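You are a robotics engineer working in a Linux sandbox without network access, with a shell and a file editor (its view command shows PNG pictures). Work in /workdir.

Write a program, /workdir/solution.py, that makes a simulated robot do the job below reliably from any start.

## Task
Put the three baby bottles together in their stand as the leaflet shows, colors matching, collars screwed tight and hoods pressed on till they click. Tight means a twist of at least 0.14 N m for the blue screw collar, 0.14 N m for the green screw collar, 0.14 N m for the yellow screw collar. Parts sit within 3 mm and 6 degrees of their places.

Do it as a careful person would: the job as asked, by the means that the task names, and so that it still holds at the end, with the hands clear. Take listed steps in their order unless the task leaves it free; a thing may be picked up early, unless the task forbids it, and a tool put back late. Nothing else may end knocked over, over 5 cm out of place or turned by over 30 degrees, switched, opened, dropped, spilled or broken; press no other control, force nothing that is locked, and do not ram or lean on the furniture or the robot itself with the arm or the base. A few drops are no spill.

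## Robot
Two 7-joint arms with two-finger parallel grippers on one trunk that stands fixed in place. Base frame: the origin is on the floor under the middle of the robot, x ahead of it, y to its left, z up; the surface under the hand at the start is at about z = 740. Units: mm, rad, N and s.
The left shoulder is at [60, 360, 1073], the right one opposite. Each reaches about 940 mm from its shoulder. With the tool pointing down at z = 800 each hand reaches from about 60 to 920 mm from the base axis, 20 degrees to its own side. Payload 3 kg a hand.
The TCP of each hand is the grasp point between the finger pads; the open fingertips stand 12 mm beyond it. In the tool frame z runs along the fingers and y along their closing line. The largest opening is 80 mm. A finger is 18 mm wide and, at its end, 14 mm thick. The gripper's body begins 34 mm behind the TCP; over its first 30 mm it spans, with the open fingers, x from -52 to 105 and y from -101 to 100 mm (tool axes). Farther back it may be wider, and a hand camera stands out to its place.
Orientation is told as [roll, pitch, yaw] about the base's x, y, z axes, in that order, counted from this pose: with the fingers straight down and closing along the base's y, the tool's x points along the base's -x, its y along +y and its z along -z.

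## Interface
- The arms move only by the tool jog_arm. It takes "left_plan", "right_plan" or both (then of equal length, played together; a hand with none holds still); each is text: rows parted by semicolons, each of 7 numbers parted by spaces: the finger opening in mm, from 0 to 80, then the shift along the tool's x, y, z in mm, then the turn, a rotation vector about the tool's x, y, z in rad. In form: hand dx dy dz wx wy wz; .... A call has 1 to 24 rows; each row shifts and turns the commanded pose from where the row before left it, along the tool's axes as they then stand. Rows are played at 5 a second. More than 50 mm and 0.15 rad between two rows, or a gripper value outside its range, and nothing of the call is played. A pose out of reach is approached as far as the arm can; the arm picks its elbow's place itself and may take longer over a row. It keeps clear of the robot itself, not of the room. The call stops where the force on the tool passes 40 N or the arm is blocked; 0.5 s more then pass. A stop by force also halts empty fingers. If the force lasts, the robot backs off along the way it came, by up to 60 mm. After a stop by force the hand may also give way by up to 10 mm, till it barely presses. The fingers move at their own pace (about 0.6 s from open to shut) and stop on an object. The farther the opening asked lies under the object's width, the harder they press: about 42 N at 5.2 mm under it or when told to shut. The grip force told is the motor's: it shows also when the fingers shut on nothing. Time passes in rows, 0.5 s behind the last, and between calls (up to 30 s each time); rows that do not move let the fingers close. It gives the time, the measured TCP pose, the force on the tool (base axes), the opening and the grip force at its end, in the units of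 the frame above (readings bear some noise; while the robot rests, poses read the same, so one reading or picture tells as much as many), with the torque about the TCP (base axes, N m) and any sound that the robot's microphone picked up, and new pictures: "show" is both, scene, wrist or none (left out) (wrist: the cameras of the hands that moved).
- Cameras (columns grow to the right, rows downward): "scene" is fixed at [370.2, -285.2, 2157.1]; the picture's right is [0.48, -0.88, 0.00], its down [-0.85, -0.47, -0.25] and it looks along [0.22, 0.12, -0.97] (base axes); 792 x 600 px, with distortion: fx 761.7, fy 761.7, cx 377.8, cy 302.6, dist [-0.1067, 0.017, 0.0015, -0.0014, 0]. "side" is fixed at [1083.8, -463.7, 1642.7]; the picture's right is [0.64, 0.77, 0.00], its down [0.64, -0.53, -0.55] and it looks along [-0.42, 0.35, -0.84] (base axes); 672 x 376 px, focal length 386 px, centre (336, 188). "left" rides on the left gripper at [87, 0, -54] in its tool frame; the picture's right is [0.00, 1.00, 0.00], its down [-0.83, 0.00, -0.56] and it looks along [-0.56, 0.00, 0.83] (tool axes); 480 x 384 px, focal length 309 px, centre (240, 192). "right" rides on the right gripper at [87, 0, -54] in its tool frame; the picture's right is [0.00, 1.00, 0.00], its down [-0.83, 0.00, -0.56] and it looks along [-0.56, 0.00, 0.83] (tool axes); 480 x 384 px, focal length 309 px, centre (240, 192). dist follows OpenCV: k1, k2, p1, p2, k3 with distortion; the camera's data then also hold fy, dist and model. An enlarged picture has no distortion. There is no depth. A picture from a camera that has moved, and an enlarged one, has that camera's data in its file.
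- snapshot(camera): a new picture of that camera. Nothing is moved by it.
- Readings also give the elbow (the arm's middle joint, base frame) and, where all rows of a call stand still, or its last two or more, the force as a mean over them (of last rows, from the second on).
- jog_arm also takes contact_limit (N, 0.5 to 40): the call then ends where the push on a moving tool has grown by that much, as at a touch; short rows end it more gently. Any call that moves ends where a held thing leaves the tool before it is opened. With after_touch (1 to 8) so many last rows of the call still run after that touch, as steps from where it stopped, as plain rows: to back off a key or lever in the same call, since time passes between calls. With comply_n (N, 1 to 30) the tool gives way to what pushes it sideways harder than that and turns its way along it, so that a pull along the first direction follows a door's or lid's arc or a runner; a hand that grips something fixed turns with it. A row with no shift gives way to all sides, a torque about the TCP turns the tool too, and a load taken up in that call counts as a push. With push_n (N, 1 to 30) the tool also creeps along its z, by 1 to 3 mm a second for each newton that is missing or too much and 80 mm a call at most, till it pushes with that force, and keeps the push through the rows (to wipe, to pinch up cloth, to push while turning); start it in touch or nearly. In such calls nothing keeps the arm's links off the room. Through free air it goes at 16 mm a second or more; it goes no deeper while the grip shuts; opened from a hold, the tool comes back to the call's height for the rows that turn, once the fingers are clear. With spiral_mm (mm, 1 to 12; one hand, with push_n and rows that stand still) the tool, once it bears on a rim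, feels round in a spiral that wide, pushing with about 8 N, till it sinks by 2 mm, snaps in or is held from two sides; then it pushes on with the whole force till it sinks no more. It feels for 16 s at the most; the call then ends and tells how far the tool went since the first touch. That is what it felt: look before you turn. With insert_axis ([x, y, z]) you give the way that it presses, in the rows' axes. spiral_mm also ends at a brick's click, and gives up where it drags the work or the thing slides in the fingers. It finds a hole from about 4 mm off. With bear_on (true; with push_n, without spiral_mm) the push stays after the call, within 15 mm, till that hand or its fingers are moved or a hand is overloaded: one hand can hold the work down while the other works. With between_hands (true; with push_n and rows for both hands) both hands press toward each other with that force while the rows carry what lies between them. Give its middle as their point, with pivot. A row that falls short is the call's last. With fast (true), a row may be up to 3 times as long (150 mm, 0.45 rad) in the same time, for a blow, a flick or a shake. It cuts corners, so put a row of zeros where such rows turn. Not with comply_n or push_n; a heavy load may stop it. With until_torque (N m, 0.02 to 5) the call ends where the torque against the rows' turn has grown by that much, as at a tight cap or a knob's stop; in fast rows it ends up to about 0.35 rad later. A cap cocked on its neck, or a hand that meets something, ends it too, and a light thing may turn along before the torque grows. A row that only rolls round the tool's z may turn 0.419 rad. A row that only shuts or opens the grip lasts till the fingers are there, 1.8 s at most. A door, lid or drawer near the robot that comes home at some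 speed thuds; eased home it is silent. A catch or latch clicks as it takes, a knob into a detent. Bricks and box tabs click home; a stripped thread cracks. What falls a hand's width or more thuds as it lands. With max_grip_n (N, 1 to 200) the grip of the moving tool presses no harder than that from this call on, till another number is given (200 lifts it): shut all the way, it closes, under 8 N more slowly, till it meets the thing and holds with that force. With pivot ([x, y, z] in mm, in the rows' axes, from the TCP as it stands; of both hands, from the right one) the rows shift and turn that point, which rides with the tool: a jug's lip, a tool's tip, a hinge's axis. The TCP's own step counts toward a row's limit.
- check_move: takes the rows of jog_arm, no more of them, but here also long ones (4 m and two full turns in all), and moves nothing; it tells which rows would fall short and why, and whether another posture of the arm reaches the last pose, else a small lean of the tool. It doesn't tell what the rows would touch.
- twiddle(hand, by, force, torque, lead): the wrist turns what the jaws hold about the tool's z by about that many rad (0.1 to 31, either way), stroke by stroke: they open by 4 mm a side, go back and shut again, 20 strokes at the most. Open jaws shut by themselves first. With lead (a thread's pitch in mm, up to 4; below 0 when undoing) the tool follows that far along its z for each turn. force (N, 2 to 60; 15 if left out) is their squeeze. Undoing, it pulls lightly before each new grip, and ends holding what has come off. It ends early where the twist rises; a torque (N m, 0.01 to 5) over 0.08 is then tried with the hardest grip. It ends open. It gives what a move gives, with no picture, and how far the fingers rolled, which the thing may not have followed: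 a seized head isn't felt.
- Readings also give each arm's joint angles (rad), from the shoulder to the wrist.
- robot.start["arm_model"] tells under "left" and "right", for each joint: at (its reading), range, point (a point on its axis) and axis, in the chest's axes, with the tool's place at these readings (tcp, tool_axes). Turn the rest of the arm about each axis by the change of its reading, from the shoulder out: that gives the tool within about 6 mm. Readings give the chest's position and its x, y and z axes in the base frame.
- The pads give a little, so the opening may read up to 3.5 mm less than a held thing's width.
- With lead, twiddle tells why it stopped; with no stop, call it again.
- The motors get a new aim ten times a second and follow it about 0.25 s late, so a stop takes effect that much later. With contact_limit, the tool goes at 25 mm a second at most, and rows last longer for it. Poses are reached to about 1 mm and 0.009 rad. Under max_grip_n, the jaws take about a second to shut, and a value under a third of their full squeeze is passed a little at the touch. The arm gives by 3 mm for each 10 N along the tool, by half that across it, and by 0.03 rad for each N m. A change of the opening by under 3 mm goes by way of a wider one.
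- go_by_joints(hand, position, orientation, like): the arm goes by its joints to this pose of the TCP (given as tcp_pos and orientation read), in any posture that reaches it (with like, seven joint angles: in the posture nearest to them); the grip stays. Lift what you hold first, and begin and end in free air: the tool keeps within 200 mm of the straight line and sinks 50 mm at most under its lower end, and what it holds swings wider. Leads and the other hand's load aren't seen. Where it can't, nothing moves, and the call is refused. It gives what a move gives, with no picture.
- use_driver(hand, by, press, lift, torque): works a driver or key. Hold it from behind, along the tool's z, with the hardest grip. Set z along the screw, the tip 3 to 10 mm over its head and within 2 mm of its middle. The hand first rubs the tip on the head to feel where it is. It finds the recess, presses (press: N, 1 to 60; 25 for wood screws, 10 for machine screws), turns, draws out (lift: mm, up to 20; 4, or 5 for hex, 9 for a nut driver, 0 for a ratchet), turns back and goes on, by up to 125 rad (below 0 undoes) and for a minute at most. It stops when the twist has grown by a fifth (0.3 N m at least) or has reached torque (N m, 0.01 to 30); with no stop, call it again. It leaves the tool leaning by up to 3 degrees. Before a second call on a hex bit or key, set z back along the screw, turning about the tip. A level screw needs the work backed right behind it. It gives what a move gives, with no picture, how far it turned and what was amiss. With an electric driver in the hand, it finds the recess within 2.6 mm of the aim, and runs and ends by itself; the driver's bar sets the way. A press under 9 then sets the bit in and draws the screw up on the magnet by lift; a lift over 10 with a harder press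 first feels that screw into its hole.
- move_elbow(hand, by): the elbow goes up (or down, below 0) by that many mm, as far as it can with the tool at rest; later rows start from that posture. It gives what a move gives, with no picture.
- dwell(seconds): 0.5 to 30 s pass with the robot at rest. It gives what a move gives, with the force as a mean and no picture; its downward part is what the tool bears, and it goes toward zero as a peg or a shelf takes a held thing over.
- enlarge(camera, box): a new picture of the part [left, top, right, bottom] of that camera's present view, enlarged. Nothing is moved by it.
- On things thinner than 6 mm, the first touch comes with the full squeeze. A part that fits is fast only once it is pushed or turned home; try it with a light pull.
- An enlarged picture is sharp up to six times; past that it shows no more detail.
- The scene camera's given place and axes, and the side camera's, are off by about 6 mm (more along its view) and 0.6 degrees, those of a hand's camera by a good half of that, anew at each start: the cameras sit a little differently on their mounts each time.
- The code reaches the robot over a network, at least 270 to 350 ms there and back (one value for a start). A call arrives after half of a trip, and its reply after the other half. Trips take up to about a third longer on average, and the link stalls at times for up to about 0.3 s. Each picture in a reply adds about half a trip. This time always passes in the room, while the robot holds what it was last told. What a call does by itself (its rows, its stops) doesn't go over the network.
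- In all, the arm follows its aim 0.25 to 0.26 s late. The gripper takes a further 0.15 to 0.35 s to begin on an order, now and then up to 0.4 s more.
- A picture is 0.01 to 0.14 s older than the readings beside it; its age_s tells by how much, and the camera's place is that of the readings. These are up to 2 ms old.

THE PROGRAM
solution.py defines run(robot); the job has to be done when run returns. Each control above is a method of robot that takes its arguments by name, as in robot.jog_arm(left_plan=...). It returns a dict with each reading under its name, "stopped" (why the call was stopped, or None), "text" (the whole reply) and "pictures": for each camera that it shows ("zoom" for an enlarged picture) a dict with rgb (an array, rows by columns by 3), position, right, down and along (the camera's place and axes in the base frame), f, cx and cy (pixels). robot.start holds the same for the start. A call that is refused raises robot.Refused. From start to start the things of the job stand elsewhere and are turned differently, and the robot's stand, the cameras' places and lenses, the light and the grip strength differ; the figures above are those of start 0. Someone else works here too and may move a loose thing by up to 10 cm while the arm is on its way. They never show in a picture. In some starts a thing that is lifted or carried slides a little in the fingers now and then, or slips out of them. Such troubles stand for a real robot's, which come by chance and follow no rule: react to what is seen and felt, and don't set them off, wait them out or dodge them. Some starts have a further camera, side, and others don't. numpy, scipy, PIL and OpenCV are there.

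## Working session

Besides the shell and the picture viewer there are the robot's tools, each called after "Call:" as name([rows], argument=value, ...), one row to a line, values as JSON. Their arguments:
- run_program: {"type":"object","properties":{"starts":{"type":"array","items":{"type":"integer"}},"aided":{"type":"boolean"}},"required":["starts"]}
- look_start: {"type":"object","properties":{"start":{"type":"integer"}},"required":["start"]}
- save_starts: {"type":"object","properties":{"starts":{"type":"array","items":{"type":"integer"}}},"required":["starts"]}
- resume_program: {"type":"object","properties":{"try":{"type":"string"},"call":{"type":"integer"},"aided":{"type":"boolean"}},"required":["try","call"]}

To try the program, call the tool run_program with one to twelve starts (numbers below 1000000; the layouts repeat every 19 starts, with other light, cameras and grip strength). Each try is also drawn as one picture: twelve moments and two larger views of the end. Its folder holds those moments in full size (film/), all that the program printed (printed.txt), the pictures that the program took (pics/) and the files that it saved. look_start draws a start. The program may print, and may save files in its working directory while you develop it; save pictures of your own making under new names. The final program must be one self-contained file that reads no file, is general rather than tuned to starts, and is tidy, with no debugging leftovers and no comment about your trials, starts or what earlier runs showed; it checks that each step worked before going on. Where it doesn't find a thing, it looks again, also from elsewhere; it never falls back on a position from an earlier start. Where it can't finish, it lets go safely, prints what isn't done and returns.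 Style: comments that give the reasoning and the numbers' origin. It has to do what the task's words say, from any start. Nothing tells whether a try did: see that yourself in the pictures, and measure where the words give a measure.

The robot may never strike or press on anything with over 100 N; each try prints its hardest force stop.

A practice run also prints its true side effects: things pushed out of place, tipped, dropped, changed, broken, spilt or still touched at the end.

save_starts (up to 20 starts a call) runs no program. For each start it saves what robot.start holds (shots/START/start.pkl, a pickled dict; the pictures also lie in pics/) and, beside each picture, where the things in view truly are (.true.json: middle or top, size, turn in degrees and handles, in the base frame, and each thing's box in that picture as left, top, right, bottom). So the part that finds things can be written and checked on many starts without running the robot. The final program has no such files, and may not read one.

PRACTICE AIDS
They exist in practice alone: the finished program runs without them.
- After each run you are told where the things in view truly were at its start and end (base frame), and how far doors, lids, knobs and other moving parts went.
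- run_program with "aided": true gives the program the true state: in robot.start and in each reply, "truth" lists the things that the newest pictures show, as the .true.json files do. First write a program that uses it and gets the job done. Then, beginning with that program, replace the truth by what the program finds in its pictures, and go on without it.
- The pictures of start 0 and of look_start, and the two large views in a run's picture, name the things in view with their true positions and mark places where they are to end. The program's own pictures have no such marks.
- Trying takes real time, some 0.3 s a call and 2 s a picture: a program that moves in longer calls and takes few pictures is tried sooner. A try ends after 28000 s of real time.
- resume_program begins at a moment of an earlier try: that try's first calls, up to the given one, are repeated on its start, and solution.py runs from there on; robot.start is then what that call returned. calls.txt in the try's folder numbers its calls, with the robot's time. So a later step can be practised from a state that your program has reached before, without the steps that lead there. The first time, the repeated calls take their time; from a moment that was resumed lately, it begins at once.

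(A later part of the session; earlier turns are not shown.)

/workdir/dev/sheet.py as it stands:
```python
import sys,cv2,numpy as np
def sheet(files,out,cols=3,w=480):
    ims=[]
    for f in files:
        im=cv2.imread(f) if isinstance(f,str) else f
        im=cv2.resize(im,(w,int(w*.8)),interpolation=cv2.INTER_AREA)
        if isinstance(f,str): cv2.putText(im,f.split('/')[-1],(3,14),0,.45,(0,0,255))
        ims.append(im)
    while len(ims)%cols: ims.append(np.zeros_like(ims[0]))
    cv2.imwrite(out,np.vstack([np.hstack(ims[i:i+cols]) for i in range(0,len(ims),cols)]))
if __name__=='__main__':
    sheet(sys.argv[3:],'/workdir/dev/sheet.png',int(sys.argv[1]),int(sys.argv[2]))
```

View /workdir/start0/pics/000_scene.png

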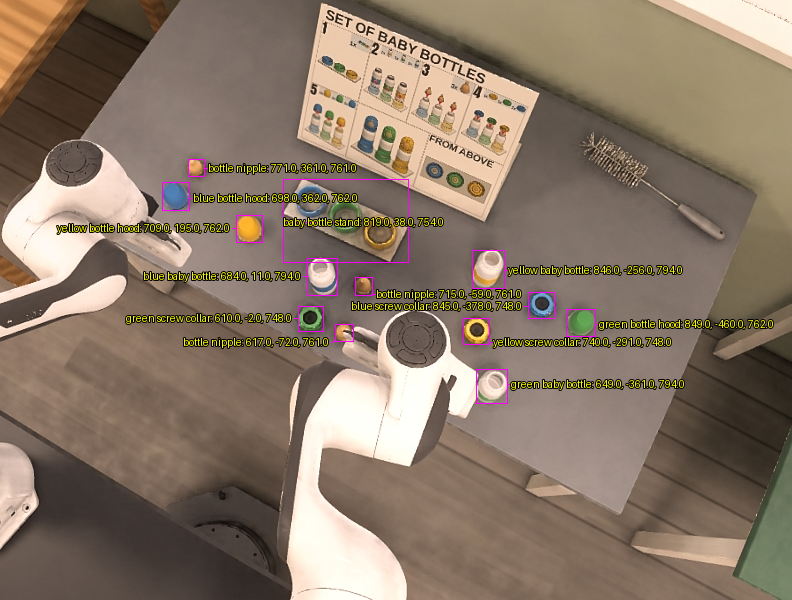

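View /workdir/dev/lay.png

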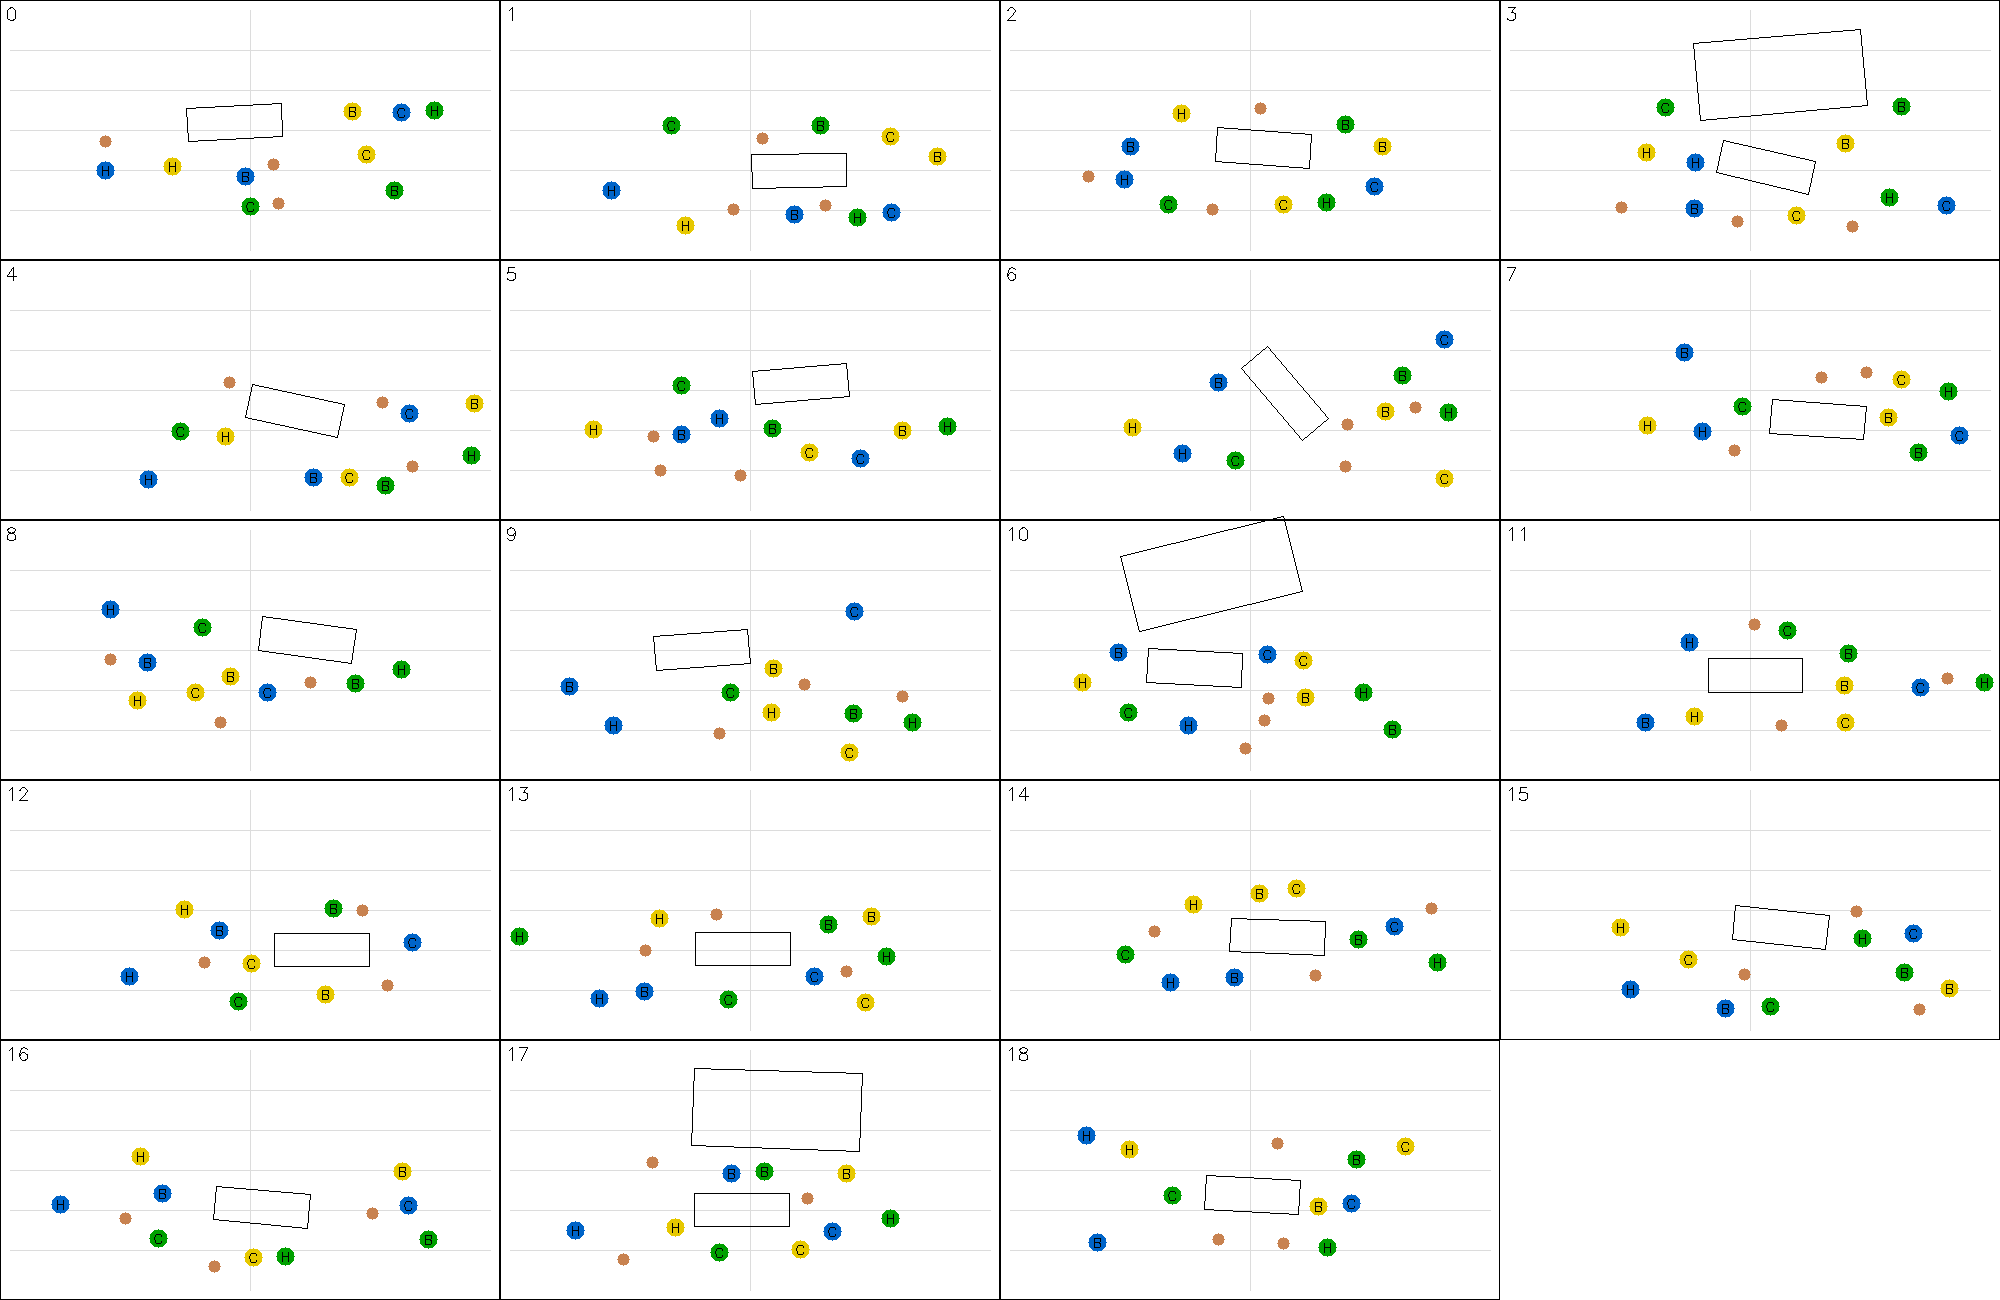

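```bash
cd /workdir; python3 -c "
import pickle,sys,cv2,numpy as np
sys.path.insert(0,'dev')
from sheet import sheet
D=pickle.load(open('runs/012_start13/data.pkl','rb'))
for i,d in enumerate(D): print(i,d['tag'],d['p'],d['pic']['rgb'].shape,round(d['pic']['f']))
ims=[d['pic']['rgb'][...,::-1].copy() for d in D if d['tag'].endswith('z')]
sheet(ims,'dev/sheet.png',5,380)
"
```

```text
0 hand_side [ 560.5  249.8 1049.9] (384, 480, 3) 309
1 hand_back [ 560.5  249.8 1049.8] (384, 480, 3) 309
2 hand_front [ 560.5  249.8 1049.8] (384, 480, 3) 309
3 collar_0_0_130 [ 542.8 -289.2  860.1] (384, 480, 3) 309
4 collar_0_0_130z [ 542.8 -289.2  860.1] (384, 480, 3) 742
5 collar_1.2_0_130 [ 560.4 -313.   859.8] (384, 480, 3) 309
6 collar_1.2_0_130z [ 560.4 -313.   859.8] (384, 480, 3) 742
7 collar_-1.2_0_130 [ 557.4 -264.5  861.3] (384, 480, 3) 309
8 collar_-1.2_0_130z [ 557.4 -264.5  861.3] (384, 480, 3) 742
9 collar_0_0_220 [ 493.4 -288.3  934.9] (384, 480, 3) 309
10 collar_0_0_220z [ 493.4 -288.3  934.9] (384, 480, 3) 742
11 collar_0_0.6_150 [ 466.5 -287.6  859.5] (384, 480, 3) 309
12 collar_0_0.6_150z [ 466.5 -287.6  859.5] (384, 480, 3) 742
13 nipple_0_0_130 [ 548.2 -262.4  926.6] (384, 480, 3) 309
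14 nipple_0_0_130z [ 548.2 -262.4  926.6] (384, 480, 3) 742
15 nipple_0_0.6_150 [ 545.1 -240.6  848.2] (384, 480, 3) 309
16 nipple_0_0.6_150z [ 545.1 -240.6  848.2] (384, 480, 3) 742
17 hood_0_0_130 [ 656.6 -344.   874. ] (384, 480, 3) 309
18 hood_0_0_130z [ 656.6 -344.   874. ] (384, 480, 3) 742
19 hood_0_0.6_150 [ 581.3 -339.8  846. ] (384, 480, 3) 309
20 hood_0_0.6_150z [ 581.3 -339.8  846. ] (384, 480, 3) 742
21 bottle_0_0_150 [ 749.7 -302.8  923. ] (384, 480, 3) 309
22 bottle_0_0_150z [ 749.7 -302.8  923. ] (384, 480, 3) 494
23 bottle_0_0.6_170 [ 663.1 -304.1  885.9] (384, 480, 3) 309
24 bottle_0_0.6_170z [ 663.1 -304.1  885.9] (384, 480, 3) 494
25 ring_0_0_170 [656.3 -57.  905. ] (384, 480, 3) 309
26 ring_0_0_170z [656.3 -57.  905. ] (384, 480, 3) 742
27 ring_1.2_0_170 [ 684.7 -101.7  905.7] (384, 480, 3) 309
28 ring_1.2_0_170z [ 684.7 -101.7  905.7] (384, 480, 3) 742
29 ring_-1.2_0_170 [684.2 -14.4 905.9] (384, 480, 3) 309
30 ring_-1.2_0_170z [684.2 -14.4 905.9] (384, 480, 3) 742
31 ring_0_0.6_150 [599.6 -58.2 843.7] (384, 480, 3) 309
32 ring_0_0.6_150z [599.6 -58.2 843.7] (384, 480, 3) 742
```

View /workdir/dev/sheet.png

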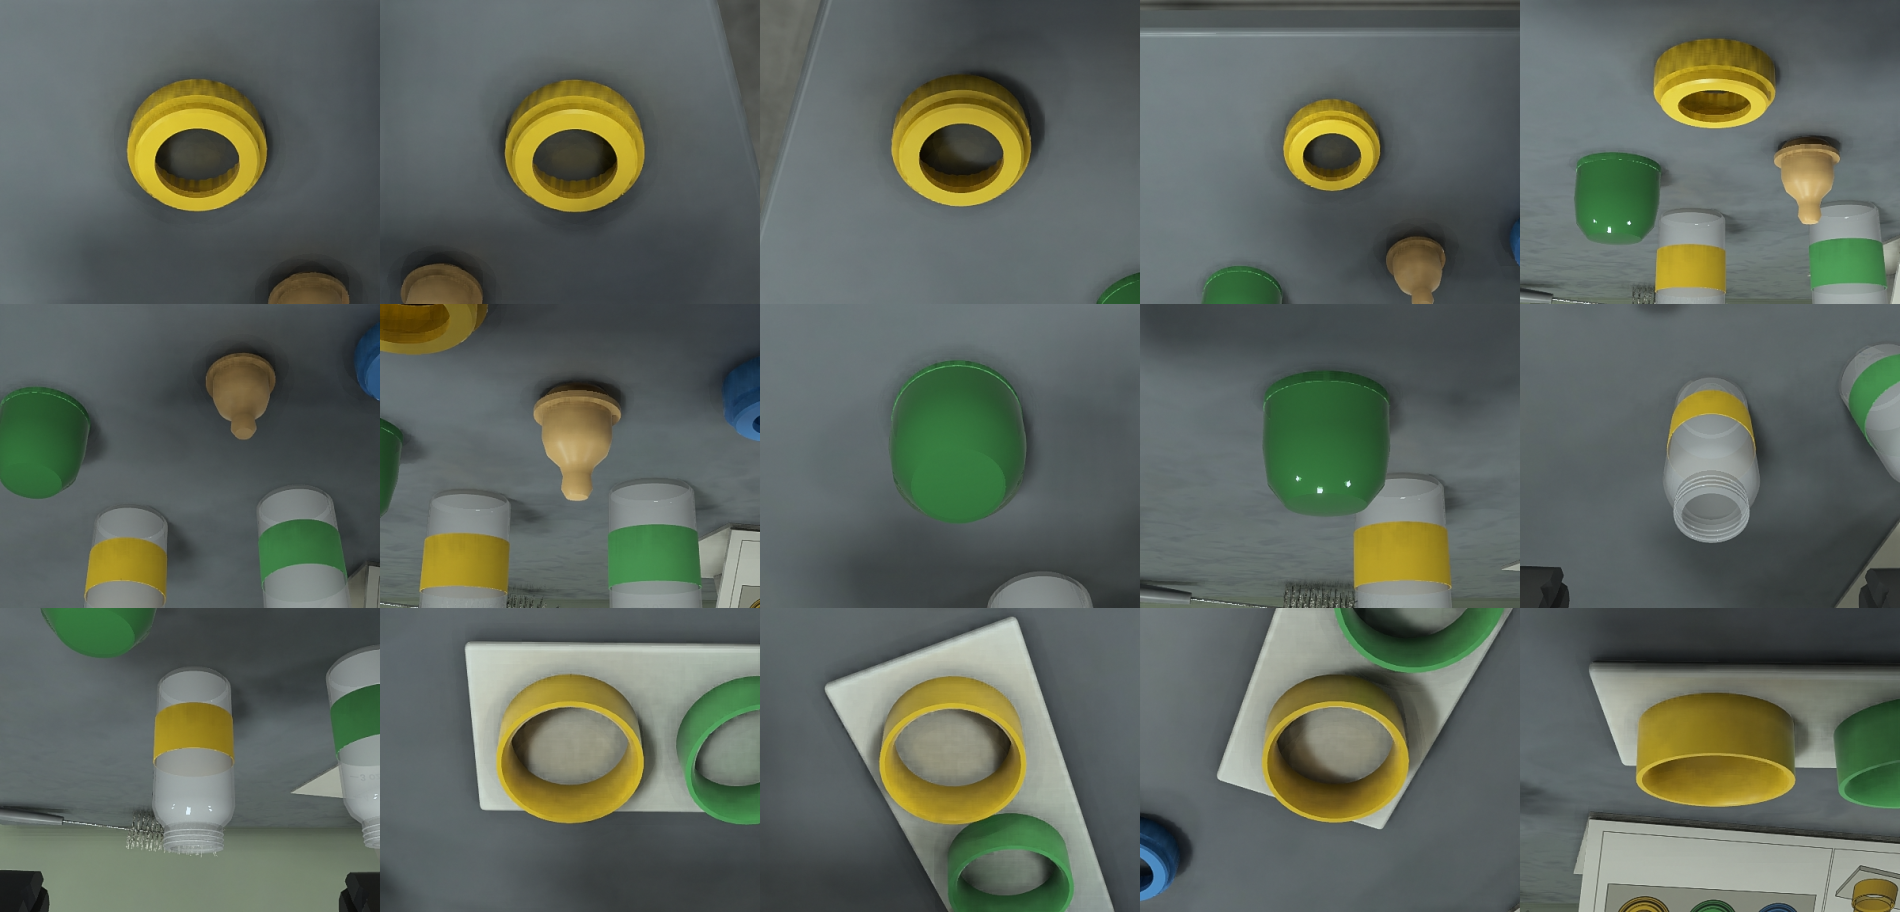

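```bash
mkdir -p /workdir/src; cd /workdir; cat > dev/prof.py <<'EOF'
# measure profiles + hand-eye from the zoomed close-ups
import pickle,numpy as np,cv2,sys
from scipy.spatial.transform import Rotation as Rot
from scipy.optimize import least_squares
from scipy.ndimage import map_coordinates,gaussian_filter
D=pickle.load(open('/workdir/runs/012_start13/data.pkl','rb'))
print({k:v for k,v in D[4]['pic'].items() if k!='rgb'})
print({k:v for k,v in D[3]['pic'].items() if k!='rgb'})
d=D[3]; print(d['R'].T@(d['pic']['position']-d['p']), d['R'].T@d['pic']['along'])
d=D[7]; print(d['R'].T@(d['pic']['position']-d['p']), d['R'].T@d['pic']['along'])
A=np.linspace(0,2*np.pi,96,endpoint=False)
def proj(pic,fix,P):
    M=np.array([pic['right'],pic['down'],pic['along']])
    q=Rot.from_rotvec(fix[3:]).apply((P-pic['position'])@M.T-fix[:3])
    return np.c_[pic['f']*q[:,0]/q[:,2]+pic['cx'],pic['f']*q[:,1]/q[:,2]+pic['cy']]
def pts(prof,c): return np.vstack([np.c_[c[0]+r*np.cos(A),c[1]+r*np.sin(A),np.full(len(A),740+z)] for r,z in prof])
def outline(pic,colour,seed):
    im=pic['rgb'].astype(float); im/=np.median(im.reshape(-1,3),0)
    s={'yellow':(im[...,0]+im[...,1])/2-im[...,2],'green':im[...,1]-(im[...,0]+im[...,2])/2}[colour]
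    s=gaussian_filter(s,.8)
    m=(s/im.mean(2)>.25).astype(np.uint8)
    n,l,st,ce=cv2.connectedComponentsWithStats(m)
    k=min((i for i in range(1,n) if st[i,4]>1500),key=lambda i:np.hypot(*(ce[i]-seed)))
    c=max(cv2.findContours((l==k).astype(np.uint8),cv2.RETR_EXTERNAL,cv2.CHAIN_APPROX_NONE)[0],key=len)[:,0].astype(float)
    t=np.roll(c,-4,0)-np.roll(c,4,0); t/=np.linalg.norm(t,axis=1)[:,None]; nn=np.c_[-t[:,1],t[:,0]]
    o=np.arange(-4,4.01,.25); q=c[:,None]+nn[:,None]*o[None,:,None]
    g=np.abs(np.gradient(map_coordinates(s,[q[...,1],q[...,0]],order=3),axis=1))
    return (c+nn*o[g.argmax(1)][:,None])[::2]
def sd(uv,q):
    h=cv2.convexHull(uv.astype(np.float32),returnPoints=False)[:,0]; a=uv[h]; e=np.roll(a,-1,0)-a
    n=np.c_[e[:,1],-e[:,0]]/np.linalg.norm(e,axis=1)[:,None]
    return ((q[:,None]-a[None])*n[None]).sum(2).max(1)
V=[(D[i]['pic'],0,outline(D[i]['pic'],'yellow',(240,192))) for i in (4,6,8,10,12)]+[(D[i]['pic'],1,outline(D[i]['pic'],'yellow',(240,192))) for i in (26,28,30,32)]
def res(x):
    fix=x[:6]; out=[]
    P=[pts([(x[10],0),(x[10],x[11]),(x[12],16)],x[6:8]),pts([(x[13],x[14]),(x[13],28)],x[8:10])]
    for pic,k,q in V: out.append(sd(proj(pic,fix,P[k]),q))
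    return np.r_[np.concatenate(out),x[:3]/3.5,x[3:6]/.006]
x0=np.r_[np.zeros(6),569,-288,703,-58,24,11,21,29.5,6]
r=least_squares(res,x0,loss='soft_l1',f_scale=.7,x_scale=np.r_[1,1,1,.005,.005,.005,np.ones(9)])
np.set_printoptions(precision=4,suppress=True); print(r.x, np.median(np.abs(r.fun)))
k=0
for pic,_,q in V: print(np.round([np.median(r.fun[k:k+len(q)]),np.std(r.fun[k:k+len(q)])],2),end=' '); k+=len(q)
np.save('/workdir/dev/fix13.npy',r.x[:6])
print([ (t['name'],t['centre'],t['size'],t['yaw']) for t in D[25]['truth']])
EOF
python3 dev/prof.py
```

```text
{'position': array([ 456.3, -289.8,  914.2]), 'right': array([-0.0051,  1.    ,  0.004 ]), 'down': array([0.8282, 0.002 , 0.5604]), 'along': array([ 0.5604,  0.0061, -0.8282]), 'f': 741.5, 'cx': 240.0, 'cy': 192.0, 'age_s': 0.096}
{'position': array([ 456.3, -289.8,  914.2]), 'right': array([-0.005,  1.   ,  0.004]), 'down': array([0.8282, 0.002 , 0.5604]), 'along': array([ 0.5604,  0.006 , -0.8282]), 'f': 309.0, 'cx': 240.0, 'cy': 192.0, 'age_s': 0.071}
[ 8.65019187e+01 -5.92940392e-02 -5.41002268e+01] [-0.56042299  0.00154153  0.82820474]
[ 8.66010050e+01  1.60179578e-03 -5.38337806e+01] [-5.60380765e-01 -2.15687605e-04  8.28213470e-01]/workdir/dev/prof.py:25: RuntimeWarning: invalid value encountered in divide
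  t=np.roll(c,-4,0)-np.roll(c,4,0); t/=np.linalg.norm(t,axis=1)[:,None]; nn=np.c_[-t[:,1],t[:,0]]
Traceback (most recent call last):
  File "/workdir/dev/prof.py", line 40, in <module>
    r=least_squares(res,x0,loss='soft_l1',f_scale=.7,x_scale=np.r_[1,1,1,.005,.005,.005,np.ones(9)])
ValueError: Residuals are not finite in the initial point.
```

```bash
cd /workdir; sed -i 's|t/=np.linalg.norm(t,axis=1)\[:,None\]|t/=np.linalg.norm(t,axis=1)[:,None]+1e-9|; s|n=np.c_\[e\[:,1\],-e\[:,0\]\]/np.linalg.norm(e,axis=1)\[:,None\]|n=np.c_[e[:,1],-e[:,0]]/(np.linalg.norm(e,axis=1)[:,None]+1e-12)|' dev/prof.py; python3 dev/prof.py | tail -5
```

```text
[ 8.66010050e+01  1.60179578e-03 -5.38337806e+01] [-5.60380765e-01 -2.15687605e-04  8.28213470e-01]
[  -0.725     0.005    -1.6046    0.0034    0.0025    0.0008  569.2501
 -287.5152  702.4717  -57.6371   23.7645   10.5486   19.9098   29.5774
    5.8529] 0.29950750305091156
[-0.02  0.49] [0.13 0.6 ] [0.   0.47] [-0.01  0.79] [-0.16  0.54] [-0.16  0.95] [ 0.56 26.87] [-0.2   0.63] [-0.34  1.15] [('baby bottle stand', [703.0, 18.0, 754.0], [236.0, 84.0, 28.0], -90.0), ('blue baby bottle', [597.0, 264.0, 794.0], [49.0, 49.0, 108.0], -10.0), ('bottle nipple', [699.0, 262.0, 761.0], [34.0, 34.0, 42.0], -39.0), ('green baby bottle', [763.0, -196.0, 794.0], [49.0, 49.0, 108.0], 87.0), ('bottle nipple', [647.0, -240.0, 761.0], [34.0, 34.0, 42.0], -83.0), ('yellow baby bottle', [785.0, -303.0, 794.0], [49.0, 49.0, 108.0], 6.0), ('bottle nipple', [788.0, 83.0, 761.0], [34.0, 34.0, 42.0], -93.0), ('blue screw collar', [633.0, -162.0, 748.0], [48.0, 48.0, 16.0], 129.0), ('blue bottle hood', [579.0, 376.0, 762.0], [49.0, 49.0, 44.0], 118.0), ('green screw collar', [576.0, 55.0, 748.0], [48.0, 48.0, 16.0], 15.0), ('green bottle hood', [683.0, -342.0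, 762.0], [49.0, 49.0, 44.0], -9.0), ('yellow screw collar', [569.0, -288.0, 748.0], [48.0, 48.0, 16.0], 99.0), ('yellow bottle hood', [779.0, 226.0, 762.0], [49.0, 49.0, 44.0], -123.0), ('leaflet', [980.0, 45.0, 873.0], [420.0, 193.0, 265.0], -105.0)]
```

```bash
cd /workdir; cat > dev/prof2.py <<'EOF'
import pickle,numpy as np,cv2,sys
from scipy.spatial.transform import Rotation as Rot
from scipy.ndimage import map_coordinates
D=pickle.load(open('/workdir/runs/012_start13/data.pkl','rb')); fix=np.load('/workdir/dev/fix13.npy')
def proj(pic,P):
    M=np.array([pic['right'],pic['down'],pic['along']])
    q=Rot.from_rotvec(fix[3:]).apply((P-pic['position'])@M.T-fix[:3])
    return np.c_[pic['f']*q[:,0]/q[:,2]+pic['cx'],pic['f']*q[:,1]/q[:,2]+pic['cy']]
A=np.linspace(0,2*np.pi,96)
jobs=[(16,(647,-240),[(13,0),(13,6),(17,6),(17,8.5),(13.3,9),(13.3,17),(10,24),(5,31),(5.5,38),(3.5,42)]),
(14,(647,-240),[(13,0),(17,6),(17,8.5),(13.3,17),(10,24),(5.5,38),(3.5,42)]),
(20,(683,-342),[(24.5,0),(24.5,3),(23.5,26),(21,37),(14,44)]),(18,(683,-342),[(24.5,0),(24.5,3),(23.5,26),(21,37),(14,44)]),
(24,(785,-303),[(22,0),(24.5,25),(24.5,55),(24.5,85),(18,95),(18,108)]),(22,(785,-303),[(22,0),(24.5,25),(24.5,55),(24.5,85),(18,95),(18,108),(15,108)])]
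ims=[]
for i,c,prof in jobs:
    pic=D[i]['pic']; uv=proj(pic,np.array([[*c,740+prof[-1][1]/2]]))[0]
    S=4 if i<22 else 3; w=640//S; x0,y0=(uv-w/2).astype(int)
    im=cv2.warpAffine(pic['rgb'][...,::-1].copy(),np.array([[S,0,-S*x0],[0,S,-S*y0]],float),(640,640),flags=cv2.INTER_CUBIC)
    for r,z in prof:
        q=(proj(pic,np.c_[c[0]+r*np.cos(A),c[1]+r*np.sin(A),np.full(96,740+z)])-[x0,y0])*S
        for p in q: cv2.circle(im,tuple(np.round(p).astype(int)),0,(0,0,255),2)
    ims.append(im[::-1,::-1])
cv2.imwrite('dev/sheet.png',np.vstack([np.hstack(ims[0::2]),np.hstack(ims[1::2])]))
EOF
python3 dev/prof2.py
```

```text
(no output)
```

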